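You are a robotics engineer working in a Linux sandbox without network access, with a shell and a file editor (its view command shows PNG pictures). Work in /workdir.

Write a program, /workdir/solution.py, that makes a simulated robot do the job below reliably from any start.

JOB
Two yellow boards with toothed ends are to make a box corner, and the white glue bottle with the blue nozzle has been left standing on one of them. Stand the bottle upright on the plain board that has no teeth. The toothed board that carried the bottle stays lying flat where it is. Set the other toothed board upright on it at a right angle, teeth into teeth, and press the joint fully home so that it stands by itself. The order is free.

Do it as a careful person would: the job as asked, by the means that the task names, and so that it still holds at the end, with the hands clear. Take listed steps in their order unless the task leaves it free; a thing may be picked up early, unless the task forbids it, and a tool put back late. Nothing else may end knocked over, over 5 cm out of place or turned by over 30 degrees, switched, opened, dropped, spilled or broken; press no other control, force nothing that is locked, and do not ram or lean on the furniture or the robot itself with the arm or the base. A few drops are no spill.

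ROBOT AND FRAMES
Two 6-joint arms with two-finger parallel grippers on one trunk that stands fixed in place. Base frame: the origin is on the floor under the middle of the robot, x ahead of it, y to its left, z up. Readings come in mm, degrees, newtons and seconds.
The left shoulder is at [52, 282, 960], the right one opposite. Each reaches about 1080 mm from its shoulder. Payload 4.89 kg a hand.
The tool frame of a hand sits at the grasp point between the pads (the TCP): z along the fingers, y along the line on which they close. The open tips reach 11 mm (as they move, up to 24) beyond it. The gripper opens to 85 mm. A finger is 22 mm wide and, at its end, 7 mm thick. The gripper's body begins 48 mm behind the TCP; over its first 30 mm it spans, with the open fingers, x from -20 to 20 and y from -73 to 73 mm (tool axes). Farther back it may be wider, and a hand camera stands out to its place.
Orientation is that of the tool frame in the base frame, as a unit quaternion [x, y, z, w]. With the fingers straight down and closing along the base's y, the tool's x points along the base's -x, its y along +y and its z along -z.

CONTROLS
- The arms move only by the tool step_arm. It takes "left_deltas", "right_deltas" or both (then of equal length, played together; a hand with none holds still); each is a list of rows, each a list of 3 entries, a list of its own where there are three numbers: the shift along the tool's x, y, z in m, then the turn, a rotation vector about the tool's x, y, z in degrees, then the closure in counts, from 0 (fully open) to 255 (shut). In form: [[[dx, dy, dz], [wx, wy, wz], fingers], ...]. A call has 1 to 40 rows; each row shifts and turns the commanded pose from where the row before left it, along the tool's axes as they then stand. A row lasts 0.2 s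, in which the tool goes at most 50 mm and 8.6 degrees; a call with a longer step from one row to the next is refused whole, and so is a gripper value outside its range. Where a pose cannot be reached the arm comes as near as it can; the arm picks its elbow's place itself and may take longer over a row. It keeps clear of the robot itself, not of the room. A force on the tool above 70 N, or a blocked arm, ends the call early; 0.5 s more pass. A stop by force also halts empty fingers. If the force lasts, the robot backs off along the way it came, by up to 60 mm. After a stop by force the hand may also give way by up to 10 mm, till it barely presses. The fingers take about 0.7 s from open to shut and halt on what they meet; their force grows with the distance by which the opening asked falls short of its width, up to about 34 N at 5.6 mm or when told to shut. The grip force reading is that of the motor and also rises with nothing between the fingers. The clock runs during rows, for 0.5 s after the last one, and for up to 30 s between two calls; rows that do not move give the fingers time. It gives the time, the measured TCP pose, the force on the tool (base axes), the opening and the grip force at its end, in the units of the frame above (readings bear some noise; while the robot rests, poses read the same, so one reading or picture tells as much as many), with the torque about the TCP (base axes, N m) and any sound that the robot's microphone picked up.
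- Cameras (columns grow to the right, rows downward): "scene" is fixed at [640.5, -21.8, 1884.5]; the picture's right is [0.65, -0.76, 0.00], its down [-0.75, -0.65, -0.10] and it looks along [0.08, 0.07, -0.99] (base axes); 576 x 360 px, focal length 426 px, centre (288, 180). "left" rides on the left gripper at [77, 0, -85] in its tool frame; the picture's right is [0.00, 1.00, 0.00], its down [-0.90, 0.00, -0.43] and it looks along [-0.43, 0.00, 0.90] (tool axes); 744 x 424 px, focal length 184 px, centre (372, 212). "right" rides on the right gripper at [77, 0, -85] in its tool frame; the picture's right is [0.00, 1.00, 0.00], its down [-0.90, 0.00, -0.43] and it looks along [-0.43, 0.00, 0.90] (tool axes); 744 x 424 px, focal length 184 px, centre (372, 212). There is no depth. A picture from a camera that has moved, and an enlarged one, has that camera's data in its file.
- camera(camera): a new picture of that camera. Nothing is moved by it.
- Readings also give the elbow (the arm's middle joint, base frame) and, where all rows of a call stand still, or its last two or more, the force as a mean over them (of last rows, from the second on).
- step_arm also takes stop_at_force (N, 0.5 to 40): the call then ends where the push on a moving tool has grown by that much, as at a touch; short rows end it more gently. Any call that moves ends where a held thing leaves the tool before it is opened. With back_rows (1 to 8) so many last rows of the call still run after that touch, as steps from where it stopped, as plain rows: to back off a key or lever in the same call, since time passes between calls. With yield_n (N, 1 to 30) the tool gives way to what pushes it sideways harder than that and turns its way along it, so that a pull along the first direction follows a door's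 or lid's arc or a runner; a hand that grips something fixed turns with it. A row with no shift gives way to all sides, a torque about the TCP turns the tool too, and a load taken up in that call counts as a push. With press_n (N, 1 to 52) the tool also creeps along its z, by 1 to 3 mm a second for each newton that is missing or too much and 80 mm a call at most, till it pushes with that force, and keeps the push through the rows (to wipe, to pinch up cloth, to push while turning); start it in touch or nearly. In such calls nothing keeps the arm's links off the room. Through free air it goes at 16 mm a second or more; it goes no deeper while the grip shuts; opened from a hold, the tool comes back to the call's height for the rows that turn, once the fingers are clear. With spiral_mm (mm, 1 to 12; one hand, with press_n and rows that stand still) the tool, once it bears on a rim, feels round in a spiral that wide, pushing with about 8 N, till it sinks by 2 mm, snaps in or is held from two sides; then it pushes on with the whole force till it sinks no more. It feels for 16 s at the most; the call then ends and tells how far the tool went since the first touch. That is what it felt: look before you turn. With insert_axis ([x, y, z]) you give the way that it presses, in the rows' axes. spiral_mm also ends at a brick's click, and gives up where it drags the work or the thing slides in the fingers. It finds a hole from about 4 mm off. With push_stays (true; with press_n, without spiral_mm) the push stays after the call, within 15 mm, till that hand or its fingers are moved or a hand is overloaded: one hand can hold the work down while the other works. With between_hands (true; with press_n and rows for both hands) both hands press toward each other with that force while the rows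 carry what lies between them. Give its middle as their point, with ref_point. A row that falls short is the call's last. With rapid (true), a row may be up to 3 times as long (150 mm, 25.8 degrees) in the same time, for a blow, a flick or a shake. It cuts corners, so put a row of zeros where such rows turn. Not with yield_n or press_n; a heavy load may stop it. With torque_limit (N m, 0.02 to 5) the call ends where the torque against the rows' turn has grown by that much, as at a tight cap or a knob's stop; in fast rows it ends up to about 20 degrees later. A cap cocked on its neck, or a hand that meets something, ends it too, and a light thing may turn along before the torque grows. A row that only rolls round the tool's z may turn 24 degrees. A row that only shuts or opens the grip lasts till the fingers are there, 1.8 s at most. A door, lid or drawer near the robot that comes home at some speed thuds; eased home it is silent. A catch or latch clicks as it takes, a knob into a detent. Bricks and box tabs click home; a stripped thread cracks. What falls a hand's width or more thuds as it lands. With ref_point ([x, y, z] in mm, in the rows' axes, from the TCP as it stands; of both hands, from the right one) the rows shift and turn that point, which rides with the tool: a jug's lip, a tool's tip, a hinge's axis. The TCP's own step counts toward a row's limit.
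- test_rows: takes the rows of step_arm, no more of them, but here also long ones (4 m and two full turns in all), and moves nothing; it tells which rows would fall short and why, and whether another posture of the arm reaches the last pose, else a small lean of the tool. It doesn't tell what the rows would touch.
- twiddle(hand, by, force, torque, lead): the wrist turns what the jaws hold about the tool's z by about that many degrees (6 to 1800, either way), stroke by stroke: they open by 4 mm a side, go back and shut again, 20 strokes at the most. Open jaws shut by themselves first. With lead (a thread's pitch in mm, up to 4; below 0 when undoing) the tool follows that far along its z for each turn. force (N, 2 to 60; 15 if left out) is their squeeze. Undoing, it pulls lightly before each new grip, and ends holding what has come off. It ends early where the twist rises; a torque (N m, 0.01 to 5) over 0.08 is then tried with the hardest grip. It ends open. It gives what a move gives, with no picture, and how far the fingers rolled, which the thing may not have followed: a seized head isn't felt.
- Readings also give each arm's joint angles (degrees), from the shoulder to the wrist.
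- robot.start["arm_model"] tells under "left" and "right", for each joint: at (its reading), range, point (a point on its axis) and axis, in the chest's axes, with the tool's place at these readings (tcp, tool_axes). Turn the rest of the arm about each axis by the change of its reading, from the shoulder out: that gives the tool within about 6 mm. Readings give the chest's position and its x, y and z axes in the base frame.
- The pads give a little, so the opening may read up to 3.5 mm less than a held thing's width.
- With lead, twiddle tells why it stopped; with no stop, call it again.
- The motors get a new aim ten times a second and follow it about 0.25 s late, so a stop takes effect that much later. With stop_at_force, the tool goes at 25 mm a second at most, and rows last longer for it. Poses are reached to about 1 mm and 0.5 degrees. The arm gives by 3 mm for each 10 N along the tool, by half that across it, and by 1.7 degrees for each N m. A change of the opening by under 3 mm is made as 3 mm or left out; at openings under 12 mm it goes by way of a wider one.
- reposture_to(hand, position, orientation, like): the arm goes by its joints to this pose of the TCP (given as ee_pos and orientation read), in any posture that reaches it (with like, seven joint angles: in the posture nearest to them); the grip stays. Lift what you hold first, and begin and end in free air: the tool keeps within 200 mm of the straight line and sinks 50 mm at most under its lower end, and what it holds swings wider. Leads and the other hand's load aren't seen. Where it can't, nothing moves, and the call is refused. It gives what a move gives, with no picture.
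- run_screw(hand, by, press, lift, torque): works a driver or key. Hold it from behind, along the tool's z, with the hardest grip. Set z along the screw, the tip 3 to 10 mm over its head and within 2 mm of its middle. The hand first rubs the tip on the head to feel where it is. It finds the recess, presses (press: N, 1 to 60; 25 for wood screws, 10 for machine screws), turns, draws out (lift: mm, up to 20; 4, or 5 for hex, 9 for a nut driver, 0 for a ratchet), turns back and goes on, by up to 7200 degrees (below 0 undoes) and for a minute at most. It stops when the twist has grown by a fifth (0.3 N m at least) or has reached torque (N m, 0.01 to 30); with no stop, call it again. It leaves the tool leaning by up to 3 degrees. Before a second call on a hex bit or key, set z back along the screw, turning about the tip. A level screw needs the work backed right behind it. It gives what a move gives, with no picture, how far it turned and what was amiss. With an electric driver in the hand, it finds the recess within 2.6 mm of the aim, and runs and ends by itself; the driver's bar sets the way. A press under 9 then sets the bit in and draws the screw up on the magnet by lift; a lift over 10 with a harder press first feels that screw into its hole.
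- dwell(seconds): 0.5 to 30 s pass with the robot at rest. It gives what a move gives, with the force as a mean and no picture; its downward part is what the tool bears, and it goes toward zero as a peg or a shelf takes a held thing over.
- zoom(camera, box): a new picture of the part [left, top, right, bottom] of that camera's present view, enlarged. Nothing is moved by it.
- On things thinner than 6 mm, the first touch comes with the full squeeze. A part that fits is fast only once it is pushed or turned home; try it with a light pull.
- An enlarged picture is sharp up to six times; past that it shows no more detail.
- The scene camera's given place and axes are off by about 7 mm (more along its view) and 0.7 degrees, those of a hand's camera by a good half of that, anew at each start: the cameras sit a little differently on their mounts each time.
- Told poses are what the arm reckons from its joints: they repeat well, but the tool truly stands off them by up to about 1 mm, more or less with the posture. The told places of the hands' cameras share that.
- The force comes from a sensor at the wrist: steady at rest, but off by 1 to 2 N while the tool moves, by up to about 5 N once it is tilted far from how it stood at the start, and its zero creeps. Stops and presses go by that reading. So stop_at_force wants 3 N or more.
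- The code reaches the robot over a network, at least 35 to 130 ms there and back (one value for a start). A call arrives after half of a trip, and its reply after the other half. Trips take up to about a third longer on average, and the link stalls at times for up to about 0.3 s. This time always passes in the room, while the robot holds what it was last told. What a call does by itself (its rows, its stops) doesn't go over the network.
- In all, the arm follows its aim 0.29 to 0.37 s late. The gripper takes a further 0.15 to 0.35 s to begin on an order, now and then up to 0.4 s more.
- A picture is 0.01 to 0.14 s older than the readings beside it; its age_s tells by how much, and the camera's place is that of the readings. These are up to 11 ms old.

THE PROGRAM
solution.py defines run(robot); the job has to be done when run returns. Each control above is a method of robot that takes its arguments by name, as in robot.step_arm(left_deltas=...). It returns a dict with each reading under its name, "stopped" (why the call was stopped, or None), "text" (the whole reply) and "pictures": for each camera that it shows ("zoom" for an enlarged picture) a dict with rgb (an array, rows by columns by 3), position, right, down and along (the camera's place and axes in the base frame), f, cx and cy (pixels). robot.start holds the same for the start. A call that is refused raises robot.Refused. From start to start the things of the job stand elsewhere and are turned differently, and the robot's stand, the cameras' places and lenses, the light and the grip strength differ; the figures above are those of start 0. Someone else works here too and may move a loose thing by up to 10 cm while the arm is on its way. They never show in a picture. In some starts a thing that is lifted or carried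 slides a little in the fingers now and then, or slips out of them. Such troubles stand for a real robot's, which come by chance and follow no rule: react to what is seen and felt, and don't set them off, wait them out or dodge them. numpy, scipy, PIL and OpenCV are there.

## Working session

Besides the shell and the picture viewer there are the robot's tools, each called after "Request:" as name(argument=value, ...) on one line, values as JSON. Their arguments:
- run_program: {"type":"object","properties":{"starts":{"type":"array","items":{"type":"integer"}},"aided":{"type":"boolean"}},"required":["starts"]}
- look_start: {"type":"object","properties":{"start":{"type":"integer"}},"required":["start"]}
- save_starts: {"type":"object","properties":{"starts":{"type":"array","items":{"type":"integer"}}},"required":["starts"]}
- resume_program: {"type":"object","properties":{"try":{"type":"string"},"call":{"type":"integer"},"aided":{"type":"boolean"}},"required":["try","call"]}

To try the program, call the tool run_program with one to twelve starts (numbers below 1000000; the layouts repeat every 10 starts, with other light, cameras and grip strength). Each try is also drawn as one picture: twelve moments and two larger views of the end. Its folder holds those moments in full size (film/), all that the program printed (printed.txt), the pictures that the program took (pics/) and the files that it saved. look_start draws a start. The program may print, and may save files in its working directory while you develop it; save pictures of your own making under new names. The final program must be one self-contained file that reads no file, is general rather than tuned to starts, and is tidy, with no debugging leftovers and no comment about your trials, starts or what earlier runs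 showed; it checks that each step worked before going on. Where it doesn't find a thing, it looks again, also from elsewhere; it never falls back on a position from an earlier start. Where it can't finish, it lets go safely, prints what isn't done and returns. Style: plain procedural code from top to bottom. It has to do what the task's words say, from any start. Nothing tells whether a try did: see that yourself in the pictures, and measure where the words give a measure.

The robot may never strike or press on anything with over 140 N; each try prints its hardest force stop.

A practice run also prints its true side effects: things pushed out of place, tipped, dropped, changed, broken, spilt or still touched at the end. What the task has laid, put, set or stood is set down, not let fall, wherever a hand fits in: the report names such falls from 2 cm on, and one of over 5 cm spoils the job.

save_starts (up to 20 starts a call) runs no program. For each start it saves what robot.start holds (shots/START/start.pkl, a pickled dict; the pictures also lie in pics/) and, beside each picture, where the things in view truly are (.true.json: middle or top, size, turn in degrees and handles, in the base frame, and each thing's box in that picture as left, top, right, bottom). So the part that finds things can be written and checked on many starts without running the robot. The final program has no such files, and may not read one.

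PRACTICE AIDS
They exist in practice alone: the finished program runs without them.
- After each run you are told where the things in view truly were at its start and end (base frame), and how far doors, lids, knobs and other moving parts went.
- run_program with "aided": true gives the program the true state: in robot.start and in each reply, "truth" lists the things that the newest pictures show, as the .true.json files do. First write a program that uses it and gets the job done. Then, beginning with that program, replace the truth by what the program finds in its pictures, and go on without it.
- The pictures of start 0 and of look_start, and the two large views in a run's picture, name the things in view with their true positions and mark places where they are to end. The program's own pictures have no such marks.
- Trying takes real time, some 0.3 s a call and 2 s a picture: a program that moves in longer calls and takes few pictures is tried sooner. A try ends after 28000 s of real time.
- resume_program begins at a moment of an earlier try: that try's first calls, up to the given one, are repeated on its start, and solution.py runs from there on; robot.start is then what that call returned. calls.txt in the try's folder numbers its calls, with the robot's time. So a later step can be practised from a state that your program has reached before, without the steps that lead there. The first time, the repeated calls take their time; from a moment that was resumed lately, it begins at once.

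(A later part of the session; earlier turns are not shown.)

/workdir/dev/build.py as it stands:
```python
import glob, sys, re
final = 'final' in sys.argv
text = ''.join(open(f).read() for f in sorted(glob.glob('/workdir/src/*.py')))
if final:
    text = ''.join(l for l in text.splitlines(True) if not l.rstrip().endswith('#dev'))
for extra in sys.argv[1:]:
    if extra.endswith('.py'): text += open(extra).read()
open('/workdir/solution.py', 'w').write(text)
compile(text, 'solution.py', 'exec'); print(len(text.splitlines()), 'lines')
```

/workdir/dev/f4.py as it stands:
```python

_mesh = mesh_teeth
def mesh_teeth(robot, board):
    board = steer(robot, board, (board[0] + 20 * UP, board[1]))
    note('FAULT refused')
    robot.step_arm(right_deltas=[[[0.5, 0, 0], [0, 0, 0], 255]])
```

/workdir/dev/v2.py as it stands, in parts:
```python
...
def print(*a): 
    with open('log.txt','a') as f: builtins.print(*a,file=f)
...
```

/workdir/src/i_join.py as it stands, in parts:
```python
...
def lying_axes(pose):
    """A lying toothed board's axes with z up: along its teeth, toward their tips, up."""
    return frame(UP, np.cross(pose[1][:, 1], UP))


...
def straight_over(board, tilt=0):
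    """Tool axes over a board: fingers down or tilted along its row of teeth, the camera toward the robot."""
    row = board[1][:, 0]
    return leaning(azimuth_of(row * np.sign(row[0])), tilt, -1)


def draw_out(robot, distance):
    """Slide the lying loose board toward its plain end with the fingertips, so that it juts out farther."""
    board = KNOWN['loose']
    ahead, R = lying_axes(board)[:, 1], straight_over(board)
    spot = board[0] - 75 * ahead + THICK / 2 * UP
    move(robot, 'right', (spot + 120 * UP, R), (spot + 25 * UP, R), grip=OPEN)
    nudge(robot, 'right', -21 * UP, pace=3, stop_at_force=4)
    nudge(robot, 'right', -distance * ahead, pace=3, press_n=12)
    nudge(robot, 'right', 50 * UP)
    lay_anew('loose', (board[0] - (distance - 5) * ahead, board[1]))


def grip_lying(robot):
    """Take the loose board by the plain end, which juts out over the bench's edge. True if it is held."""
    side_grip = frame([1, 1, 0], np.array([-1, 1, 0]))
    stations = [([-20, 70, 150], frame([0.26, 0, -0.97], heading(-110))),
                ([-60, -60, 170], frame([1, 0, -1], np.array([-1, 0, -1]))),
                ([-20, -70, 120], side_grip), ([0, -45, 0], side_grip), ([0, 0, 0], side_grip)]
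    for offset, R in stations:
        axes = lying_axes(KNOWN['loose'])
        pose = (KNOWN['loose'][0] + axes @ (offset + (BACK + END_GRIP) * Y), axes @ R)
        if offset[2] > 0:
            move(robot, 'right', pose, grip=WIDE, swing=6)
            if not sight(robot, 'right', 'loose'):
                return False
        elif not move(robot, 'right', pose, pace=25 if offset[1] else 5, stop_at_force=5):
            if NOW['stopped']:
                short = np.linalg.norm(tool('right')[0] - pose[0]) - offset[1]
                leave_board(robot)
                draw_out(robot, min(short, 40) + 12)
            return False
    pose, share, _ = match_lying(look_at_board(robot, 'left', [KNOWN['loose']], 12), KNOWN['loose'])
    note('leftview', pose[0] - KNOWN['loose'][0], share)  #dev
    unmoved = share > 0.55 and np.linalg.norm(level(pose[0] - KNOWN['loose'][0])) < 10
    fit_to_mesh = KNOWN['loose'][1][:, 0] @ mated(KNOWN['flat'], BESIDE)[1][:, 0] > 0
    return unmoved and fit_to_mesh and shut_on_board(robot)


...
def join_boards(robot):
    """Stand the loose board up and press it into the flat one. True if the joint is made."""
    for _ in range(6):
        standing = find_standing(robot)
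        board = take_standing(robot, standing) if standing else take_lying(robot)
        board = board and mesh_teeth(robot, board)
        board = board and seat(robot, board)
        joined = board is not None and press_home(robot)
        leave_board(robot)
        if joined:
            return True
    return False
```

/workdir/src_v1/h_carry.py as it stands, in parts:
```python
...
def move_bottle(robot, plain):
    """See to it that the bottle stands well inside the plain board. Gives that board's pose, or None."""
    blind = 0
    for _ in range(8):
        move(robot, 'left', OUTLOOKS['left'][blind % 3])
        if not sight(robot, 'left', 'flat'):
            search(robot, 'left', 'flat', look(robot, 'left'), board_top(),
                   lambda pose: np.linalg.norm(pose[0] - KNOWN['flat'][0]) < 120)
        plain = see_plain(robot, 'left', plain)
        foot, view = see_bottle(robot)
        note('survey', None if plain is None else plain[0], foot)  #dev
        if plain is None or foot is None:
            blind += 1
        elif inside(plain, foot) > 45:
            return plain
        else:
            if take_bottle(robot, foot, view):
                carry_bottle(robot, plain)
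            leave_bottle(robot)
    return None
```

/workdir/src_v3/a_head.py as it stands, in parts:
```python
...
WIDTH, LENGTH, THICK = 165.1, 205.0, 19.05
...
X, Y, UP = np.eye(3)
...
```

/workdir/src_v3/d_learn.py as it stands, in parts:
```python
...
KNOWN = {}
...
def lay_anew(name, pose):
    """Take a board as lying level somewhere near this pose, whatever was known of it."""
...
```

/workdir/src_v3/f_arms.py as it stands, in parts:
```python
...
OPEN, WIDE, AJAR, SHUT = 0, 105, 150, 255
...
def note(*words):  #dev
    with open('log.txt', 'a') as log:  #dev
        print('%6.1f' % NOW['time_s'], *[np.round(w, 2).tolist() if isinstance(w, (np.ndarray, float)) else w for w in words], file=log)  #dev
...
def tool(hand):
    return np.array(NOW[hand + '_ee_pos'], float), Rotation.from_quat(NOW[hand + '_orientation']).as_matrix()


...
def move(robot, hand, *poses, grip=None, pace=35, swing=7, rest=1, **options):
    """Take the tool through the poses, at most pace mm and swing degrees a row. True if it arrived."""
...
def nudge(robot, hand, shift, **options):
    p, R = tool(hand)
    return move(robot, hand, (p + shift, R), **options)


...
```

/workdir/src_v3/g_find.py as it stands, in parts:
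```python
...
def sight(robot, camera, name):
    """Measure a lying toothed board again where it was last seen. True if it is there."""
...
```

```bash
cd /workdir && python3 dev/scan.py 028; for s in 55 52 50; do echo == $s; awk '/FAULT push/{f=1} f{print; n++} /leftview/{exit}' runs/028_start$s/log.txt | grep -v "left " | cut -c1-200; done; python3 dev/build.py dev/f4.py
```

```text
028_start50  True True 295.9 surv 3 srch 3 sight 0.35 plain 0.85 bmis 0.28 [] up 0.84 nj 8 fl 0.84 [-0.06, 0.24, 0.28] [] ['snap'] stops ['121.3']
028_start52  True True 174.8 surv 3 srch 2 sight 0.81 plain 0.8 bmis 0.25 [] up 0.86 nj 11 fl 0.82 [-0.05, 0.42, 0.11] ['114s z5:-6 x-2 r-0'] ['snap'] stops []
028_start55  True True 287.6 surv 3 srch 3 sight 0.27 plain 0.86 bmis 0.23 [] up 0.91 nj 18 fl 0.91 [0.06, 0.59, 0.04] [] ['snap'] stops ['69.3', '118.0', '170.2']
== 55
  69.3 FAULT pushed in
  72.6 move right [619.3, -250.2, 1199.9] off [-0.7, -0.2, -0.1] [0.22, 0.04, 0.05] F [-1.7, 0.5, 0.8] w 85.1 
  72.6 sight right loose 0.27 0.26 [884.57, -168.16, 884.87] est [865.88, -191.34, 879.58] 90.1 1.0 mount [-2.78, -0.41, -2.32, 0.17, -0.34, 0.23]
  72.6 search right loose 0.33 [888.0, -124.0, 879.77] 0.86 [887.64, -123.39, 879.29] 90.44 1.0
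  85.0 move right [868.4, -236.4, 1028.5] off [0.35, -0.67, -0.6] [-0.07, -0.08, 0.07] F [-1.2, 0.3, 1.0] w 50.5 
  85.0 sight right loose 0.99 0.99 [889.42, -121.71, 880.76] est [887.89, -121.56, 880.34] 90.4 1.0 mount [-1.45, -0.77, -2.6, 0.09, -0.31, 0.21]
  88.8 move right [828.8, -364.8, 1051.3] off [-0.77, -0.36, 0.96] [0.06, -0.03, -0.25] F [-2.3, 0.3, 1.2] w 50.5 
  88.8 sight right loose 0.91 0.8 [885.12, -121.73, 880.12] est [887.14, -121.28, 879.7] 90.37 1.0 mount [-0.43, -0.73, -2.02, 0.14, -0.41, 0.21]
  93.2 move right [868.6, -374.0, 999.5] off [-0.18, -0.12, -0.2] [0.0, 0.0, -0.09] F [-4.6, -1.3, 2.1] w 50.5 
  93.2 sight right loose 0.92 0.69 [885.11, -121.52, 876.89] est [886.93, -120.85, 878.22] 90.49 1.0 mount [0.01, -1.58, -1.07, 0.1, -0.38, 0.15]
  98.5 move right [884.7, -354.6, 907.9] off [-4.18, -6.28, 29.68] [0.0, 0.0, -0.21] F [-4.0, -1.5, 2.1] w 50.2 stopped in row 5 (right hand): the force on the tool changed by as much as was asked; th
  99.5 move right [884.6, -354.6, 907.9] off [-0.1, 0.0, 0.0] [0.15, -0.06, -0.0] F [-4.0, -1.1, 2.6] w 50.2 
 103.2 move right [843.0, -396.0, 1179.8] off [0.62, 1.24, 0.76] [-0.04, 0.11, 0.26] F [-4.6, -0.6, 2.3] w 50.5 
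 106.9 move right [619.4, -250.1, 1199.1] off [-0.6, -0.1, -0.9] [-0.36, -0.07, 0.04] F [-1.0, 0.2, 0.3] w 50.5 
 110.4 move right [887.2, -194.8, 911.8] off [-0.38, 1.05, -0.95] [0.34, 0.12, -0.26] F [-0.6, 0.7, 0.0] w 85.1 
 112.5 move right [887.5, -195.0, 899.4] off [0.3, -0.2, 8.6] [-0.11, -0.12, 0.11] F [-0.2, 0.5, 1.4] w 85.1 stopped in row 7 (right hand): the force on the tool changed by as much as was asked; the c
 117.0 move right [888.6, -244.7, 898.1] off [0.65, 2.3, -1.3] [0.92, -0.23, -0.12] F [0.8, 6.7, 11.7] w 86.6 
 119.3 move right [888.3, -246.2, 939.8] off [0.2, 0.1, -0.2] [-0.0, 0.11, 0.0] F [-0.5, -0.1, -0.1] w 50.5 
 121.4 move right [887.0, -246.6, 1077.4] off [-1.66, -0.04, -101.64] [0.0, -0.46, -0.0] F [-0.4, -0.3, 0.1] w 50.2 
 124.3 move right [619.5, -250.1, 1200.0] off [-0.5, -0.1, 0.0] [-0.25, 0.04, 0.06] F [-1.3, 0.7, 1.5] w 50.5 
 125.4 move right [620.4, -250.2, 1200.0] off [0.4, -0.2, 0.0] [0.2, -0.07, 0.16] F [-1.7, 0.6, 0.9] w 50.2 
 125.4 sight right loose 0.92 0.83 [889.27, -165.0, 877.75] est [889.18, -164.96, 877.84] 90.26 1.0 mount [-0.08, -1.55, -1.04, 0.11, -0.37, 0.16]
 134.9 move right [869.3, -278.4, 1027.7] off [-0.33, -0.89, -0.2] [0.33, 0.03, -0.22] F [-1.3, 0.6, 0.5] w 50.2 
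 134.9 sight right loose 0.95 0.95 [889.43, -165.0, 878.76] est [889.27, -164.89, 878.5] 90.22 1.0 mount [-0.03, -1.61, -1.1, 0.08, -0.36, 0.17]
 138.7 move right [830.5, -407.6, 1049.7] off [0.32, -0.01, 1.2] [-0.03, -0.13, 0.15] F [-2.1, 0.4, 1.4] w 50.2 
 138.7 sight right loose 0.89 0.77 [887.85, -164.56, 878.58] est [888.9, -164.69, 878.42] 90.2 1.0 mount [0.07, -1.58, -0.91, 0.09, -0.37, 0.18]
 143.3 move right [868.7, -417.5, 998.0] off [-1.09, -0.27, -0.42] [-0.12, 0.14, -0.35] F [-4.2, -1.4, 2.4] w 50.2 
 143.3 sight right loose 0.86 0.81 [887.94, -164.34, 877.34] est [888.7, -164.5, 878.06] 90.26 1.0 mount [0.28, -1.76, -0.77, 0.07, -0.38, 0.16]
 149.6 move right [889.7, -391.6, 878.6] off [-0.02, 0.37, 0.54] [-0.04, 0.11, 0.13] F [-4.3, -1.3, 1.9] w 50.2 
 151.7 move right [889.7, -365.6, 878.0] off [0.18, -18.63, -0.06] [-0.22, 0.09, 0.21] F [-3.7, -1.9, 2.3] w 50.5 stopped in row 8 (right hand): the force on the tool changed by as much as was asked; 
 152.7 move right [889.7, -365.7, 877.9] off [0.0, -0.1, -0.1] [0.11, 0.04, -0.11] F [-3.9, -1.8, 2.5] w 50.5 
 156.8 move right [846.3, -409.3, 1179.6] off [-1.24, -0.91, 0.44] [0.0, 0.0, 0.0] F [-4.0, -1.1, 1.9] w 50.2 
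 160.5 move right [620.4, -249.8, 1199.8] off [0.4, 0.2, -0.2] [-0.02, -0.18, 0.11] F [-1.1, 0.3, 1.0] w 50.2 
 164.0 move right [889.1, -240.3, 912.1] off [0.06, -0.8, -0.48] [0.11, -0.11, -0.26] F [0.2, 0.0, 0.4] w 85.1 
 166.0 move right [889.3, -240.1, 899.2] off [0.2, 0.2, 8.1] [-0.11, 0.0, -0.0] F [-0.2, 0.1, 1.3] w 85.1 stopped in row 7 (right hand): the force on the tool changed by as much as was asked; the comm
 169.2 move right [889.7, -266.9, 898.4] off [0.26, 3.83, -0.8] [0.92, -0.23, 0.0] F [-0.2, 6.3, 11.9] w 86.3 
 171.7 move right [889.3, -269.5, 936.4] off [0.0, 0.2, 0.3] [0.0, 0.0, 0.0] F [-0.3, 0.2, -0.3] w 50.5 
 174.2 move right [887.9, -270.2, 1086.4] off [-1.52, -0.46, -92.76] [-0.0, -0.34, -0.0] F [-0.4, 0.5, 0.5] w 50.2 
 177.1 move right [619.8, -250.9, 1199.5] off [-0.2, -0.9, -0.5] [-0.14, 0.18, 0.09] F [-0.7, -0.2, 0.9] w 50.5 
 178.2 move right [620.3, -250.1, 1200.5] off [0.3, -0.1, 0.5] [0.22, 0.04, 0.05] F [-1.2, 0.3, 0.9] w 50.5 
 178.2 sight right loose 0.92 0.84 [890.24, -186.62, 877.94] est [890.1, -186.59, 878.02] 90.08 1.0 mount [0.23, -1.71, -0.74, 0.08, -0.37, 0.17]
 187.4 move right [871.1, -299.7, 1028.4] off [0.86, -0.61, 0.37] [-0.09, 0.02, -0.01] F [-1.0, 0.2, 0.4] w 50.2 
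 187.4 sight right loose 0.95 0.95 [889.73, -186.65, 878.15] est [889.88, -186.61, 878.47] 90.02 1.0 mount [0.22, -1.76, -0.77, 0.07, -0.37, 0.17]
 191.4 move right [828.9, -428.1, 1048.1] off [-1.07, 1.0, -0.37] [0.04, -0.28, -0.13] F [-2.2, 0.4, 1.0] w 50.2 
 191.4 sight right loose 0.92 0.81 [889.05, -186.27, 878.59] est [889.63, -186.45, 878.46] 90.02 1.0 mount [0.24, -1.71, -0.68, 0.08, -0.37, 0.18]
 195.7 move right [869.4, -439.4, 998.6] off [-0.32, -0.47, 0.14] [-0.01, 0.18, 0.08] F [-4.4, -1.1, 1.9] w 50.5 
 195.7 sight right loose 0.89 0.84 [888.71, -186.46, 877.51] est [889.43, -186.38, 878.17] 90.06 1.0 mount [0.35, -1.85, -0.57, 0.06, -0.38, 0.18]
 202.0 move right [890.1, -413.8, 877.9] off [0.45, 0.05, -0.27] [-0.01, 0.18, 0.05] F [-4.0, -0.9, 2.5] w 50.2 
 204.7 move right [889.9, -368.4, 878.1] off [0.29, 0.45, -0.07] [0.25, -0.45, 0.05] F [-3.6, -1.3, 1.9] w 50.2 
 204.7 leftview [-0.93, -2.37, 1.77] 0.95
== 52
  75.5 FAULT pushed in
  79.1 move right [619.3, -248.5, 1199.5] off [-0.7, 1.5, -0.5] [-0.11, -0.07, -0.02] F [-0.9, 1.1, -0.7] w 85.1 
  79.1 sight right loose 0.93 0.83 [916.45, -139.78, 878.55] est [916.05, -140.09, 878.28] 90.01 1.0 mount [1.14, 1.71, 4.03, 0.32, -0.29, 0.27]
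  89.4 move right [896.2, -252.7, 1028.1] off [0.04, -0.19, -0.05] [0.16, -0.1, -0.14] F [-0.1, 0.6, 0.2] w 50.5 
  89.4 sight right loose 1.0 1.0 [914.92, -139.32, 878.54] est [915.72, -140.21, 878.12] 89.96 1.0 mount [0.6, 0.87, 4.21, 0.28, -0.27, 0.33]
  93.2 move right [855.5, -382.9, 1048.4] off [-0.07, -0.25, 0.28] [-0.41, 0.08, 0.12] F [-0.3, 1.5, -0.4] w 50.5 
  93.2 sight right loose 0.95 0.84 [914.73, -139.84, 878.93] est [915.47, -140.13, 878.17] 90.0 1.0 mount [0.81, 0.7, 4.33, 0.26, -0.29, 0.29]
  97.7 move right [895.4, -391.5, 998.8] off [-0.08, 1.11, 0.63] [0.33, -0.05, -0.15] F [2.2, 2.7, 1.5] w 50.5 
  97.7 sight right loose 0.96 0.91 [915.31, -139.53, 878.13] est [915.37, -139.99, 878.33] 90.01 1.0 mount [1.06, 0.83, 4.2, 0.26, -0.3, 0.27]
 103.9 move right [915.5, -368.3, 878.8] off [0.08, -0.83, 0.47] [-0.15, 0.06, -0.09] F [2.1, 2.6, 1.3] w 50.5 
 106.9 move right [915.9, -322.5, 878.9] off [0.49, -0.03, 0.57] [-0.15, 0.06, -0.09] F [1.7, 2.7, 1.6] w 50.2 
 106.9 leftview [0.2, -0.35, 0.2] 0.92
== 50
  71.0 FAULT pushed in
  74.1 move right [620.3, -249.5, 1199.3] off [0.3, 0.5, -0.7] [-0.02, -0.18, 0.11] F [0.4, -0.3, -0.1] w 85.2 
  74.1 sight right loose 0.35 0.36 [883.88, -115.43, 877.13] est [863.93, -140.36, 878.81] 90.03 1.0 mount [2.65, 3.73, -6.83, -0.15, -0.0, 0.24]
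  74.1 search right loose 0.6 [882.0, -84.0, 879.64] 0.96 [882.35, -82.01, 878.66] 90.51 1.0
  86.8 move right [862.7, -195.0, 1028.2] off [-0.82, -0.27, -0.26] [-0.03, 0.25, 0.06] F [-0.3, -0.5, 0.2] w 50.1 
  86.8 sight right loose 0.96 0.97 [884.53, -83.97, 879.89] est [883.83, -82.32, 879.53] 90.46 1.0 mount [3.44, 4.97, -6.35, -0.14, -0.05, 0.18]
  90.7 move right [826.2, -325.4, 1050.0] off [0.43, -0.13, 0.47] [-0.32, -0.29, 0.03] F [0.8, -0.6, -0.1] w 50.4 
  90.7 sight right loose 0.98 0.84 [882.24, -82.35, 879.13] est [883.48, -82.15, 879.0] 90.45 1.0 mount [3.85, 4.97, -5.89, -0.11, -0.09, 0.19]
  95.4 move right [865.2, -334.9, 998.5] off [-0.26, -0.13, -0.5] [0.2, 0.27, 0.02] F [2.9, 0.3, 3.1] w 50.4 
  95.4 sight right loose 0.98 0.47 [883.11, -82.46, 877.9] est [883.48, -82.12, 878.5] 90.43 1.0 mount [4.12, 4.54, -5.65, -0.13, -0.12, 0.2]
 101.2 move right [882.4, -312.6, 894.7] off [-2.78, -3.02, 16.2] [-0.21, -0.09, 0.01] F [2.7, 0.0, 4.7] w 51.3 stopped in row 5 (right hand): the force on the tool changed by as much as was asked; th
 102.3 move right [882.3, -312.7, 895.1] off [-0.1, -0.1, 0.4] [0.0, 0.0, 0.0] F [2.3, -0.2, 4.9] w 50.7 
 106.3 move right [840.9, -355.7, 1179.2] off [0.7, -0.25, 0.18] [-0.04, 0.11, 0.11] F [2.8, 0.0, 2.6] w 50.4 
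 110.0 move right [620.4, -249.8, 1200.0] off [0.4, 0.2, 0.0] [0.02, -0.18, -0.11] F [0.4, -0.7, 0.0] w 50.4 
 113.6 move right [884.0, -156.8, 912.5] off [-0.04, 0.31, -0.53] [0.23, 0.0, -0.2] F [0.0, 0.3, -0.1] w 85.2 
 115.7 move right [884.2, -156.6, 899.8] off [0.2, 0.2, 8.3] [-0.11, -0.0, 0.11] F [-0.3, 0.8, 1.0] w 85.2 stopped in row 7 (right hand): the force on the tool changed by as much as was asked; the com
 120.2 move right [884.6, -206.5, 898.8] off [0.01, 2.1, -1.0] [1.03, -0.23, -0.11] F [-0.7, 5.4, 12.5] w 86.7 
 122.9 move right [884.7, -207.7, 941.6] off [0.0, 0.0, -0.1] [-0.0, 0.11, 0.0] F [0.2, 0.2, -0.3] w 50.1 
 125.1 move right [883.3, -208.2, 1071.0] off [-1.28, -0.38, -108.02] [0.0, -0.34, -0.0] F [-0.2, 0.3, -0.4] w 50.1 
 128.0 move right [620.0, -250.2, 1199.0] off [0.0, -0.2, -1.0] [0.0, 0.07, 0.0] F [1.0, -0.4, -0.7] w 50.4 
 129.2 move right [619.7, -250.1, 1200.2] off [-0.3, -0.1, 0.2] [0.0, 0.18, 0.0] F [0.8, -0.3, -0.9] w 50.1 
 129.2 sight right loose 0.61 0.44 [886.0, -105.75, 876.67] est [885.39, -105.92, 877.15] 90.43 1.0 mount [4.15, 4.61, -5.63, -0.12, -0.12, 0.19]
 138.8 move right [867.1, -217.4, 1029.1] off [0.93, 1.11, 1.92] [-0.0, -0.17, -0.02] F [0.3, -0.5, 0.0] w 50.1 
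 138.8 sight right loose 0.9 0.91 [883.77, -101.88, 861.72] est [883.8, -101.83, 862.62] 90.34 1.0 mount [4.19, 4.59, -5.71, -0.12, -0.13, 0.2]
 142.6 move right [825.0, -345.2, 1032.1] off [-0.23, -0.55, -0.52] [0.19, 0.08, 0.11] F [1.3, -1.0, 0.4] w 50.1 
 142.6 sight right loose 0.53 0.54 [886.41, -93.47, 873.91] est [883.8, -101.83, 862.62] 90.34 1.0 mount [4.19, 4.59, -5.71, -0.12, -0.13, 0.2]
 144.1 move right [825.1, -345.4, 1032.1] off [0.1, -0.2, 0.0] [-0.0, 0.15, -0.0] F [1.2, -0.7, 0.3] w 50.1 
 146.7 move right [782.5, -346.0, 1178.9] off [-0.34, -0.13, -0.14] [0.0, 0.0, 0.0] F [0.4, -0.6, -0.1] w 50.4 
 148.8 move right [620.0, -249.6, 1198.7] off [0.0, 0.4, -1.3] [-0.14, -0.18, 0.09] F [0.6, -0.8, -0.5] w 50.1 
 150.0 move right [619.8, -249.8, 1200.7] off [-0.2, 0.2, 0.7] [-0.14, -0.18, 0.09] F [0.4, -0.8, -0.3] w 50.1 
 150.0 sight right loose 0.96 0.84 [884.63, -100.27, 877.97] est [884.61, -100.27, 877.97] 90.38 1.0 mount [4.17, 4.61, -5.69, -0.12, -0.12, 0.2]
 159.4 move right [864.8, -213.1, 1026.9] off [-0.52, -0.24, -1.08] [0.51, 0.32, -0.07] F [-0.2, -0.2, -0.4] w 50.1 
 159.4 sight right loose 0.97 0.98 [884.69, -101.2, 879.14] est [884.8, -100.69, 878.58] 90.35 1.0 mount [4.15, 4.67, -5.58, -0.13, -0.13, 0.21]
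 163.3 move right [826.0, -343.8, 1050.1] off [-0.28, -0.27, 1.52] [-0.43, -0.03, 0.09] F [1.1, -0.4, -0.1] w 50.1 
 163.3 sight right loose 0.9 0.76 [883.88, -100.24, 878.82] est [884.53, -100.5, 878.59] 90.38 1.0 mount [4.18, 4.67, -5.45, -0.13, -0.13, 0.2]
 167.9 move right [866.4, -352.4, 998.1] off [0.21, 0.71, -0.49] [-0.09, -0.22, -0.38] F [3.0, 0.1, 3.3] w 50.1 
 167.9 sight right loose 0.79 0.65 [884.24, -100.66, 878.05] est [884.48, -100.52, 878.41] 90.38 1.0 mount [4.26, 4.52, -5.38, -0.14, -0.14, 0.2]
 174.2 move right [886.0, -327.6, 878.6] off [0.01, 0.39, 0.19] [0.41, -0.08, 0.16] F [3.1, 0.1, 3.1] w 50.1 
 175.7 move right [885.5, -316.4, 878.4] off [-0.19, -33.41, -0.01] [0.15, -0.06, -0.09] F [3.5, -1.3, 2.9] w 50.4 stopped in row 5 (right hand): the force on the tool changed by as much as was asked;
 176.7 move right [885.5, -316.5, 878.4] off [0.0, -0.1, 0.0] [0.0, 0.0, 0.0] F [3.2, -0.8, 2.4] w 50.4 
 180.9 move right [845.1, -358.4, 1179.4] off [1.82, 0.74, 0.41] [-0.04, 0.11, 0.26] F [3.0, 0.1, 2.4] w 50.1 
 184.8 move right [620.1, -250.1, 1200.0] off [0.1, -0.1, 0.0] [0.07, 0.04, -0.34] F [0.5, -0.7, -0.5] w 50.1 
 188.3 move right [884.4, -174.2, 911.7] off [-0.58, 1.32, -1.24] [-0.12, 0.23, 0.08] F [-0.1, 0.0, 0.0] w 85.2 
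 190.3 move right [884.4, -174.3, 899.8] off [0.0, -0.1, 9.1] [0.11, 0.0, -0.0] F [-0.5, 0.2, 0.9] w 85.2 stopped in row 7 (right hand): the force on the tool changed by as much as was asked; the comm
 194.5 move right [884.8, -217.1, 899.1] off [0.1, 2.61, -0.7] [0.8, -0.34, -0.0] F [0.8, 5.3, 11.0] w 86.4 
 195.9 move right [885.2, -218.7, 943.0] off [0.4, -1.6, -6.1] [-0.69, 0.34, 0.0] F [0.3, 0.0, -0.4] w 85.2 
 197.5 move right [885.2, -218.6, 942.9] off [0.0, 0.1, -0.1] [0.0, 0.0, 0.0] F [0.0, 0.1, -0.4] w 50.1 
 199.7 move right [884.0, -218.4, 1069.4] off [-1.44, 0.32, -109.59] [-0.11, -0.23, -0.0] F [-0.1, 0.4, -0.7] w 50.1 
 202.6 move right [620.0, -251.1, 1199.5] off [0.0, -1.1, -0.5] [0.2, -0.07, 0.16] F [0.4, -0.4, -0.8] w 50.4 
 203.8 move right [619.7, -250.0, 1200.6] off [-0.3, 0.0, 0.6] [-0.27, -0.18, 0.17] F [0.6, -0.4, -0.4] w 50.1 
 203.8 sight right loose 0.96 0.86 [886.08, -133.28, 877.7] est [886.05, -133.28, 877.72] 90.2 1.0 mount [4.23, 4.54, -5.37, -0.14, -0.13, 0.21]
 213.4 move right [866.2, -246.8, 1026.6] off [-0.24, -0.98, -1.13] [0.28, 0.29, -0.08] F [-0.1, -0.4, -0.4] w 50.1 
 213.4 sight right loose 0.98 0.98 [886.08, -133.9, 879.01] est [886.12, -133.57, 878.29] 90.16 1.0 mount [4.21, 4.56, -5.29, -0.15, -0.14, 0.21]
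 217.3 move right [826.7, -375.9, 1048.9] off [-0.11, 0.32, 0.61] [-0.26, -0.03, -0.14] F [1.0, -1.2, -0.2] w 50.1 
 217.3 sight right loose 0.98 0.83 [885.44, -133.2, 878.45] est [885.92, -133.43, 878.31] 90.18 1.0 mount [4.22, 4.57, -5.22, -0.15, -0.14, 0.21]
 221.9 move right [866.8, -386.0, 998.5] off [0.08, -0.03, 0.19] [-0.35, -0.21, -0.23] F [2.6, -0.1, 3.1] w 50.1 
 221.9 sight right loose 0.87 0.9 [885.23, -133.3, 878.05] est [885.74, -133.39, 878.27] 90.17 1.0 mount [4.26, 4.55, -5.18, -0.15, -0.14, 0.21]
 228.2 move right [885.9, -360.4, 878.9] off [-0.52, 0.46, 0.63] [0.04, -0.11, 0.01] F [3.3, 0.1, 2.8] w 50.1 
 231.0 move right [886.2, -316.5, 878.2] off [-0.08, -0.64, -0.07] [-0.03, -0.07, 0.04] F [2.6, -2.0, 3.2] w 50.4 
 231.0 leftview [-1.11, -0.45, 0.58] 0.84
1243 lines
```

Request:
run_program(starts=[51])

```text
start 51: the program ran to its end; ended at 115 s after 94 calls; force stops 0; side effects: none; picture: runs/029_start51/film.png
truly, at the start (base frame, mm): glue bottle middle [710.0, -20.0, 976.0], turned -90.0 degrees; uncut blank middle [798.0, 259.0, 879.0], turned 178.0 degrees; yellow pine side board middle [697.0, -60.0, 879.0], turned -90.0 degrees; yellow pine end board middle [865.0, -283.0, 879.0], turned 90.0 degrees
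truly, at the end (base frame, mm): glue bottle middle [800.0, 257.0, 976.0], turned -74.0 degrees; uncut blank middle [798.0, 259.0, 879.0], turned 178.0 degrees; yellow pine side board middle [697.0, -60.0, 879.0], turned -90.0 degrees; yellow pine end board middle [696.0, -186.0, 972.0], turned -90.0 degrees
Stopped, because a call was refused: row 1 steps farther than a row can; nothing moved
Not done: the toothed boards are not joined.
```

```bash
cd /workdir && awk '/FAULT push/{exit} {a[NR]=$0} END{for(i=NR-5;i<NR;i++)print a[i]}' runs/028_start52/log.txt | cut -c1-220; python3 - <<'E'
import glob,collections,numpy as np
d=collections.defaultdict(list)
for f in glob.glob('runs/01[78]_*/log.txt')+glob.glob('runs/024_*/log.txt'):
    for l in open(f):
        w=l.split()
        if w[1]=='sight': d[w[2],w[3]].append((float(w[4]),f.split('/')[1],w[0]))
        if w[1]=='leftview': d['leftview'].append((float(w[-1]),f.split('/')[1],w[0]))
        if w[1]=='search': d['search',w[2]].append((float(l.split(']')[1].split()[0]),f.split('/')[1],w[0]))
for k,v in d.items(): print(k,len(v),sorted(v)[:6])
E
```

```text
  64.0 survey [810.01, 482.91, 878.69] [814.1, 485.56, 884.75]
  67.3 move right [912.4, -215.9, 1009.5] off [-3.5, -0.71, 96.76] [0.11, -0.57, 0.12] F [-0.1, 0.4, -0.2] w 85.1 
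  69.6 move right [911.6, -216.3, 988.5] off [-0.8, -0.4, 0.0] [-0.0, 0.11, 0.0] F [-0.1, 0.3, 0.2] w 85.1 
  74.6 move right [929.7, -159.9, 908.4] off [-6.91, -18.6, -80.1] [0.0, -0.23, -0.0] F [-0.1, 0.3, 0.1] w 85.1 
  75.5 move right [928.1, -160.6, 917.9] off [-1.6, -0.7, -140.5] [0.11, -0.11, 0.0] F [-0.2, 0.3, -0.3] w 85.1 Traceback (most recent call last):
  File "<stdin>", line 7, in <module>
ValueError: could not convert string to float: '878.75]'
```

```bash
cd /workdir && python3 - <<'E'
import glob,collections,numpy as np
d=collections.defaultdict(list)
for f in glob.glob('runs/01[78]_*/log.txt')+glob.glob('runs/024_*/log.txt'):
    for l in open(f):
        w=l.split()
        try:
            if w[1]=='sight': d[w[2],w[3]].append((float(w[4]),f.split('/')[1],w[0]))
            if w[1]=='leftview': d['leftview'].append((float(w[-1]),f.split('/')[1],w[0]))
            if w[1]=='search': d['search',w[2]].append((float(l.split(']')[1].split()[0]),f.split('/')[1],w[0]))
        except ValueError: pass
for k,v in d.items(): print(k,len(v),sorted(v)[:6])
E
python3 - <<'E'
p='/workdir/src/i_join.py'
s=open(p).read()
old=s[s.index("    board = KNOWN['loose']\n    ahead, R ="):s.index("def grip_lying(robot):")]
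new='''    board = KNOWN['loose']
    ahead, R = lying_axes(board)[:, 1], straight_over(board, 25)
    spot = board[0] - 75 * ahead + THICK / 2 * UP
    if move(robot, 'right', (spot + 120 * UP, R), (spot + 28 * UP, R), grip=OPEN):
        nudge(robot, 'right', -24 * UP, pace=3, stop_at_force=4)
        pressed = tool('right')[0] - 7 * UP
        drawn = pressed - (distance + 4) * ahead
        move(robot, 'right', (pressed, R), (drawn, R), (drawn + 36 * UP, R), pace=3)
        lay_anew('loose', (board[0] - distance * ahead, board[1]))


'''
s=s.replace(old,new)
s=s.replace('''            if not sight(robot, 'right', 'loose'):
                return False
        elif''','''            if not sight(robot, 'right', 'loose') or abs(KNOWN['loose'][0][2] - KNOWN['flat'][0][2]) > 8:
                return False
        elif''')
open(p,'w').write(s)
E
cat > dev/f3.py <<'E'

_count = {}
def _first(name):
    _count[name] = _count.get(name, 0) + 1
    return _count[name]
_take = take_lying
def take_lying(robot):
    if _first('take') == 1:
        board = KNOWN['loose']
        ahead, R = lying_axes(board)[:, 1], straight_over(board, 25)
        spot = board[0] - 75 * ahead + THICK / 2 * UP
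        move(robot, 'right', (spot + 120 * UP, R), (spot + 28 * UP, R), grip=OPEN)
        nudge(robot, 'right', -24 * UP, pace=3, stop_at_force=4)
        p = tool('right')[0] - 7 * UP
        q = p + 75 * ahead + 25 * X
        move(robot, 'right', (p, R), (q, R), (q + 36 * UP, R), pace=3)
        nudge(robot, 'right', 100 * UP)
        note('FAULT pushed in')
    return _take(robot)
E
python3 dev/build.py dev/f3.py
```

```text
('search', 'left') 29 [(0.15, '024_start43', '5.8'), (0.16, '024_start43', '5.8'), (0.18, '024_start43', '5.8'), (0.18, '024_start43', '5.8'), (0.2, '024_start43', '5.8'), (0.64, '024_start43', '13.5')]
('search', 'right') 24 [(0.89, '018_start47', '6.2'), (0.91, '018_start48', '6.8'), (0.91, '024_start43', '17.0'), (0.92, '017_start40', '5.8'), (0.93, '017_start42', '6.2'), (0.93, '018_start43', '6.0')]
('left', 'flat') 125 [(0.53, '024_start43', '58.8'), (0.61, '018_start43', '6.0'), (0.66, '024_start43', '78.5'), (0.66, '024_start43', '92.0'), (0.68, '024_start43', '32.0'), (0.68, '024_start43', '88.5')]
('right', 'loose') 92 [(0.79, '018_start51', '63.9'), (0.87, '018_start49', '75.6'), (0.88, '017_start40', '64.5'), (0.9, '017_start42', '59.7'), (0.91, '018_start48', '76.5'), (0.91, '024_start157', '78.5')]
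leftview 15 [(0.67, '024_start43', '158.1'), (0.8, '018_start51', '81.2'), (0.83, '024_start175', '84.1'), (0.86, '018_start45', '106.1'), (0.86, '018_start50', '84.8'), (0.87, '024_start157', '87.6')]
('right', 'flat') 4 [(0.75, '024_start43', '13.5'), (0.79, '024_start157', '3.5'), (0.87, '024_start175', '3.4'), (0.9, '024_start198', '3.6')]
('scene', 'flat') 4 [(0.93, '024_start198', '3.6'), (0.96, '024_start157', '3.5'), (0.97, '024_start43', '13.5'), (0.98, '024_start175', '3.4')]
('scene', 'loose') 4 [(0.76, '024_start43', '17.0'), (0.83, '024_start198', '7.7'), (0.9, '024_start157', '7.2'), (0.95, '024_start175', '7.0')]
1257 lines
```

Request:
run_program(starts=[55,52,50])

```text
start 55: the program ran to its end; ended at 273 s after 164 calls; force stops 0; side effects: none; picture: runs/030_start55/film.png
truly, at the start (base frame, mm): glue bottle middle [710.0, -20.0, 976.0], turned -90.0 degrees; uncut blank middle [745.0, 256.0, 879.0], turned 89.0 degrees; yellow pine side board middle [697.0, -60.0, 879.0], turned -90.0 degrees
truly, at the end (base frame, mm): glue bottle middle [750.0, 256.0, 976.0], turned -74.0 degrees; uncut blank middle [745.0, 256.0, 879.0], turned 89.0 degrees; yellow pine side board middle [698.0, -60.0, 879.0], turned -90.0 degrees; yellow pine end board middle [698.0, -153.0, 973.0], turned -90.0 degrees

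start 52: the program ran to its end; ended at 319 s after 205 calls; force stops 0; side effects: none; picture: runs/030_start52/film.png
truly, at the start (base frame, mm): glue bottle middle [760.0, 30.0, 976.0], turned -90.0 degrees; uncut blank middle [809.0, 482.0, 879.0], turned -72.0 degrees; yellow pine side board middle [747.0, -10.0, 879.0], turned -90.0 degrees
truly, at the end (base frame, mm): glue bottle middle [811.0, 483.0, 976.0], turned -59.0 degrees; uncut blank middle [809.0, 482.0, 879.0], turned -72.0 degrees; yellow pine side board middle [748.0, -10.0, 879.0], turned -90.0 degrees; yellow pine end board middle [748.0, -103.0, 973.0], turned -90.0 degrees

start 50: the program ran to its end; ended at 234 s after 150 calls; force stops 0; side effects: none; picture: runs/030_start50/film.png
truly, at the start (base frame, mm): glue bottle middle [710.0, 30.0, 976.0], turned -90.0 degrees; uncut blank middle [760.0, 303.0, 879.0], turned 12.0 degrees; yellow pine side board middle [697.0, -10.0, 879.0], turned -90.0 degrees
truly, at the end (base frame, mm): glue bottle middle [760.0, 304.0, 976.0], turned -71.0 degrees; uncut blank middle [760.0, 303.0, 879.0], turned 12.0 degrees; yellow pine side board middle [697.0, -10.0, 879.0], turned -90.0 degrees; yellow pine end board middle [697.0, -103.0, 973.0], turned -90.0 degrees
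```

```bash
cd /workdir && python3 dev/scan.py 030; for s in 55 52 50; do echo == $s; awk '/FAULT push/{f=1} f{print; n++} /leftview/{exit}' runs/030_start$s/log.txt | grep -E "sight right|search|stopped|w 8[4-7]" | grep -v "move left" | cut -c1-150; done
```

```text
030_start50  True True 233.7 surv 3 srch 3 sight 0.50 plain 0.84 bmis 0.26 [] up 0.79 nj 11 fl 0.83 [0.02, 0.42, 0.08] [] ['snap'] stops []
030_start52  True True 318.3 surv 4 srch 3 sight 0.38 plain 0.81 bmis 0.35 ['36s -31'] up 0.86 nj 11 fl 0.82 [-0.07, 0.4, 0.14] ['257s z3:-4 x-1 r-0', '260s z3:-3 x-1 r-0'] ['snap'] stops []
030_start55  True True 272.1 surv 3 srch 3 sight 0.26 plain 0.84 bmis 0.24 [] up 0.92 nj 7 fl 0.94 [-0.06, 0.52, -0.02] [] ['snap'] stops []
== 55
  74.9 move right [620.2, -251.7, 1201.1] off [0.2, -1.7, 1.1] [0.0, 0.04, 0.0] F [-1.7, 0.5, 0.5] w 85.1 
  74.9 sight right loose 0.26 0.28 [884.49, -172.5, 881.79] est [866.06, -191.42, 879.4] 90.12 1.0 mount [-2.84, -0.42, -2.01, 0.17, -0.34, 0.21]
  74.9 search right loose 0.34 [886.0, -126.0, 879.51] 0.84 [885.22, -124.15, 878.96] 91.01 1.0
  87.5 sight right loose 0.98 0.98 [887.23, -122.65, 880.8] est [885.54, -122.28, 880.18] 90.94 1.0 mount [-1.19, -0.76, -2.58, 0.08, -0.33, 0.19]
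  91.3 sight right loose 0.88 0.82 [883.46, -122.62, 879.7] est [885.01, -122.12, 879.52] 90.9 1.0 mount [-0.36, -0.64, -2.1, 0.15, -0.42, 0.2]
  95.7 sight right loose 0.93 0.51 [882.87, -122.84, 877.02] est [884.83, -121.86, 878.03] 91.03 1.0 mount [-0.12, -1.65, -1.1, 0.09, -0.38, 0.14]
 100.9 move right [884.4, -355.1, 907.4] off [-4.52, -5.8, 29.37] [0.3, -0.12, -0.03] F [-4.4, -0.2, 3.5] w 50.2 stopped in row 5 (right hand): the fo
 112.8 move right [886.2, -195.3, 915.5] off [0.02, 1.55, -0.05] [0.11, -0.07, 0.05] F [-1.6, -0.3, 0.9] w 85.1 
 114.7 move right [886.4, -195.2, 902.8] off [0.2, 0.1, 11.3] [-0.11, -0.0, -0.02] F [-1.5, 0.8, 1.8] w 85.1 stopped in row 6 (right hand): the force 
 122.4 move right [887.5, -250.5, 931.9] off [0.09, 0.69, 0.1] [0.11, -0.07, 0.05] F [-1.5, 0.5, 0.6] w 85.1 
 130.5 sight right loose 0.92 0.84 [886.97, -170.44, 878.33] est [886.87, -170.4, 878.43] 90.44 1.0 mount [-0.22, -1.62, -1.07, 0.1, -0.36, 0.16]
 139.8 sight right loose 0.95 0.95 [887.32, -169.99, 878.6] est [887.02, -170.1, 878.81] 90.41 1.0 mount [-0.15, -1.73, -1.13, 0.07, -0.35, 0.17]
 143.5 sight right loose 0.85 0.76 [885.8, -170.04, 878.76] est [886.72, -169.96, 878.69] 90.37 1.0 mount [-0.06, -1.68, -0.97, 0.08, -0.36, 0.19]
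 148.0 sight right loose 0.84 0.56 [885.47, -169.66, 877.32] est [886.47, -169.73, 878.24] 90.43 1.0 mount [0.17, -1.88, -0.76, 0.06, -0.36, 0.17]
 156.6 move right [887.4, -365.8, 878.3] off [-0.43, -13.6, 0.06] [-0.07, 0.03, 0.04] F [-4.1, -2.4, 2.3] w 50.2 stopped in row 9 (right hand): the fo
 168.9 move right [887.5, -244.4, 916.2] off [0.47, 0.33, 0.44] [-0.05, -0.07, -0.2] F [-1.5, -0.1, 0.6] w 85.1 
 170.9 move right [887.4, -244.5, 903.2] off [-0.1, -0.1, 11.0] [0.09, 0.11, 0.14] F [-1.3, 0.3, 1.5] w 85.1 stopped in row 7 (right hand): the force 
 176.8 move right [887.6, -274.6, 932.1] off [-0.02, -0.5, -0.1] [-0.06, -0.07, 0.38] F [-1.1, 0.3, 0.6] w 85.1 
 184.9 sight right loose 0.91 0.88 [887.59, -193.7, 877.8] est [887.43, -193.67, 877.9] 90.21 1.0 mount [0.1, -1.82, -0.73, 0.08, -0.35, 0.18]
 194.3 sight right loose 0.96 0.96 [887.3, -193.81, 878.12] est [887.33, -193.7, 878.35] 90.14 1.0 mount [0.12, -1.87, -0.77, 0.06, -0.35, 0.19]
 198.1 sight right loose 0.84 0.75 [886.12, -193.13, 878.31] est [886.99, -193.46, 878.26] 90.13 1.0 mount [0.14, -1.81, -0.61, 0.07, -0.36, 0.19]
 202.7 sight right loose 0.91 0.63 [886.12, -193.22, 877.64] est [886.77, -193.35, 878.12] 90.17 1.0 mount [0.26, -1.89, -0.57, 0.06, -0.36, 0.19]
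== 52
 110.9 move right [620.0, -248.5, 1199.5] off [0.0, 1.5, -0.5] [-0.02, 0.04, 0.11] F [0.2, 1.2, -0.3] w 85.1 
 110.9 sight right loose 0.38 0.38 [933.63, -118.83, 874.88] est [916.08, -140.5, 877.67] 89.97 1.0 mount [0.98, 1.03, 4.31, 0.27, -0.31, 0.29]
 110.9 search right loose 0.5 [932.0, -90.0, 878.23] 0.93 [931.45, -88.38, 877.44] 90.18 1.0
 122.7 sight right loose 0.96 0.97 [930.44, -96.95, 878.01] est [930.49, -96.92, 878.46] 90.01 1.0 mount [1.11, 1.25, 4.37, 0.3, -0.32, 0.28]
 126.4 sight right loose 0.94 0.83 [930.44, -88.03, 878.71] est [931.82, -92.25, 879.64] 90.42 1.0 mount [-1.24, 4.51, 6.07, 0.42, -0.08, 0.01]
 130.9 sight right loose 0.96 0.72 [932.86, -90.81, 875.58] est [931.88, -91.34, 878.52] 90.31 1.0 mount [0.42, 4.24, 6.08, 0.41, -0.23, 0.05]
 138.3 move right [933.2, -316.1, 877.9] off [0.34, -42.29, -0.62] [0.21, 0.09, -0.39] F [1.8, 2.1, 0.9] w 50.5 stopped in row 3 (right hand): the for
 150.9 move right [932.5, -165.8, 915.8] off [0.22, 0.54, -0.25] [0.12, 0.04, 0.19] F [-0.4, 1.2, -0.1] w 85.1 
 152.8 move right [931.8, -165.7, 903.0] off [-0.7, 0.1, 11.2] [-0.11, -0.0, -0.02] F [-0.4, 0.6, 1.3] w 85.1 stopped in row 7 (right hand): the force
 160.6 move right [932.8, -221.1, 931.6] off [0.7, 0.6, -0.4] [0.12, 0.04, 0.19] F [-0.5, 0.7, -0.4] w 85.1 
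 169.1 sight right loose 0.94 0.87 [934.95, -121.71, 877.49] est [934.93, -121.68, 877.55] 90.13 1.0 mount [0.35, 4.23, 6.1, 0.41, -0.22, 0.06]
 178.2 sight right loose 0.9 0.9 [931.74, -119.09, 871.07] est [932.88, -120.6, 875.85] 90.05 1.0 mount [0.08, 4.05, 5.57, 0.49, -0.18, 0.04]
 182.0 sight right loose 0.95 0.83 [932.09, -122.6, 879.62] est [932.16, -121.23, 877.73] 90.05 1.0 mount [0.78, 3.43, 4.69, 0.4, -0.28, 0.04]
 186.3 sight right loose 0.89 0.84 [932.17, -123.84, 877.18] est [932.42, -122.0, 877.19] 90.01 1.0 mount [0.58, 2.71, 5.02, 0.36, -0.31, 0.09]
 195.1 move right [932.7, -316.2, 877.5] off [0.25, -11.73, 0.31] [0.26, -0.02, 0.02] F [2.2, 1.3, 2.0] w 50.2 stopped in row 10 (right hand): the for
 207.6 move right [933.1, -196.1, 916.1] off [0.66, 0.9, 1.39] [0.25, 0.04, -0.07] F [-0.6, 0.8, 0.3] w 85.1 
 209.6 move right [933.0, -196.1, 903.2] off [-0.1, 0.0, 11.1] [-0.11, 0.0, -0.02] F [-0.1, 1.1, 1.7] w 85.1 stopped in row 7 (right hand): the force 
 215.5 move right [933.4, -224.3, 932.1] off [0.4, -0.46, -0.1] [-0.14, -0.18, 0.08] F [0.2, 0.8, -0.1] w 85.1 
 224.1 sight right loose 0.92 0.84 [933.74, -137.48, 877.38] est [933.71, -137.46, 877.43] 89.97 1.0 mount [0.54, 2.71, 5.02, 0.36, -0.31, 0.1]
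 233.3 sight right loose 1.0 1.0 [932.4, -134.81, 878.06] est [932.67, -136.12, 877.98] 89.96 1.0 mount [0.49, 2.48, 4.7, 0.35, -0.27, 0.11]
 237.1 sight right loose 0.96 0.83 [932.5, -137.31, 879.16] est [932.44, -136.5, 878.53] 89.95 1.0 mount [0.73, 2.34, 4.42, 0.34, -0.3, 0.11]
 241.4 sight right loose 0.96 0.76 [932.2, -137.85, 877.5] est [932.49, -136.84, 878.07] 89.95 1.0 mount [0.73, 2.02, 4.62, 0.32, -0.32, 0.13]
== 50
  77.5 move right [619.4, -249.3, 1199.9] off [-0.6, 0.7, -0.1] [0.0, -0.18, 0.0] F [0.6, -0.4, 0.1] w 85.2 
  77.5 sight right loose 0.5 0.44 [877.94, -120.48, 876.79] est [863.95, -140.46, 878.8] 90.01 1.0 mount [2.71, 3.66, -6.84, -0.16, -0.02, 0.24]
  77.5 search right loose 0.59 [878.0, -110.0, 879.56] 0.99 [876.35, -109.42, 878.53] 89.55 1.0
  90.0 sight right loose 0.98 0.98 [878.67, -111.26, 879.96] est [877.79, -109.53, 879.62] 89.57 1.0 mount [3.52, 4.85, -6.5, -0.16, -0.06, 0.17]
  93.8 sight right loose 0.9 0.75 [876.31, -109.34, 879.08] est [877.54, -109.28, 879.06] 89.56 1.0 mount [3.81, 4.88, -6.0, -0.13, -0.08, 0.19]
  98.5 sight right loose 0.95 0.87 [877.3, -109.66, 877.64] est [877.58, -109.26, 878.42] 89.52 1.0 mount [4.17, 4.35, -5.72, -0.15, -0.12, 0.21]
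 106.8 move right [876.4, -316.4, 878.9] off [0.34, -24.67, 0.48] [-0.05, -0.33, -0.14] F [3.4, -1.2, 2.3] w 50.4 stopped in row 7 (right hand): the f
 119.3 move right [876.0, -184.4, 914.4] off [-0.96, -0.14, -1.55] [-0.1, 0.04, -0.13] F [0.4, -0.8, 0.3] w 85.2 
 121.3 move right [875.7, -184.8, 903.5] off [-0.3, -0.4, 13.1] [0.09, 0.14, 0.14] F [0.3, -0.8, 1.3] w 85.2 stopped in row 7 (right hand): the force 
 128.1 move right [875.3, -225.2, 931.9] off [-0.06, 0.27, -0.6] [-0.1, 0.04, -0.13] F [0.7, -0.4, -0.6] w 85.2 
 136.4 sight right loose 0.96 0.85 [878.37, -134.04, 878.01] est [878.33, -134.04, 878.01] 89.37 1.0 mount [4.14, 4.39, -5.69, -0.15, -0.12, 0.21]
 145.7 sight right loose 0.99 0.99 [878.8, -134.82, 879.25] est [878.68, -134.36, 878.58] 89.33 1.0 mount [4.18, 4.44, -5.6, -0.16, -0.13, 0.22]
 149.6 sight right loose 0.97 0.82 [878.16, -133.68, 878.72] est [878.56, -134.12, 878.56] 89.36 1.0 mount [4.12, 4.49, -5.45, -0.16, -0.12, 0.21]
 154.1 sight right loose 0.98 0.9 [878.39, -133.75, 877.83] est [878.48, -133.99, 878.42] 89.34 1.0 mount [4.35, 4.45, -5.46, -0.16, -0.14, 0.21]
```

```bash
cd /workdir && sed -i 's/    for _ in range(6):\n        standing/XX/' src/i_join.py && python3 - <<'E'
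p='/workdir/src/i_join.py'
s=open(p).read()
s=s.replace('''    for _ in range(6):
        standing =''','''    for _ in range(8):
        standing =''')
open(p,'w').write(s)
E
python3 dev/build.py final && python3 - <<'E'
import ast,re
src=open('/workdir/solution.py').read()
t=ast.parse(src)
names=[]
for n in t.body:
    if isinstance(n,ast.FunctionDef): names.append(n.name)
    if isinstance(n,ast.Assign):
        for x in ast.walk(n.targets[0]):
            if isinstance(x,ast.Name): names.append(x.id)
for n in names:
    c=len(re.findall(r'\b'+n+r'\b',src))
    if c<2: print('unused',n)
for f in t.body:
    if isinstance(f,ast.FunctionDef):
        st={x.id for x in ast.walk(f) if isinstance(x,ast.Name) and isinstance(x.ctx,ast.Store)}|{a.arg for a in f.args.args}
        ld={x.id for x in ast.walk(f) if isinstance(x,ast.Name) and isinstance(x.ctx,ast.Load)}
        if st-ld-{'_'}: print(f.name,st-ld-{'_'})
L=src.splitlines()
for i,l in enumerate(L,1):
    if len(l)>120: print(i,len(l),l.strip()[:70])
for i,l in enumerate(L):
    if (l.startswith('def ') or l.startswith('# ----')) and not (L[i-1]=='' and (L[i-2]=='' or L[i-2].startswith('# ---'))): print('spacing',i+1,l)
print('note(' in src,'open(' in src,'truth' in src)
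E
python3 -m pyflakes solution.py 2>&1 | head
```

```text
1219 lines
unused run
354 122 position, axes = pic.setdefault('told', (pic['position'], np.column_st
456 124 return np.concatenate([*[np.arcsinh(gap) * np.sqrt(min(1, 25 / len(gap
699 127 outlines = [(position, turn(azimuth * UP)) for _, position, azimuth in
907 123 or search(robot, 'flat', look(robot, 'left'), board_top(), lambda pose
924 122 pose = slide_board(pic, TOOTHED, swung((guess[0] - drop * UP, guess[1]
spacing 414 # ---------------------------------------------------------------- seeing the bottle
False False False
python3.13: No module named pyflakes
```

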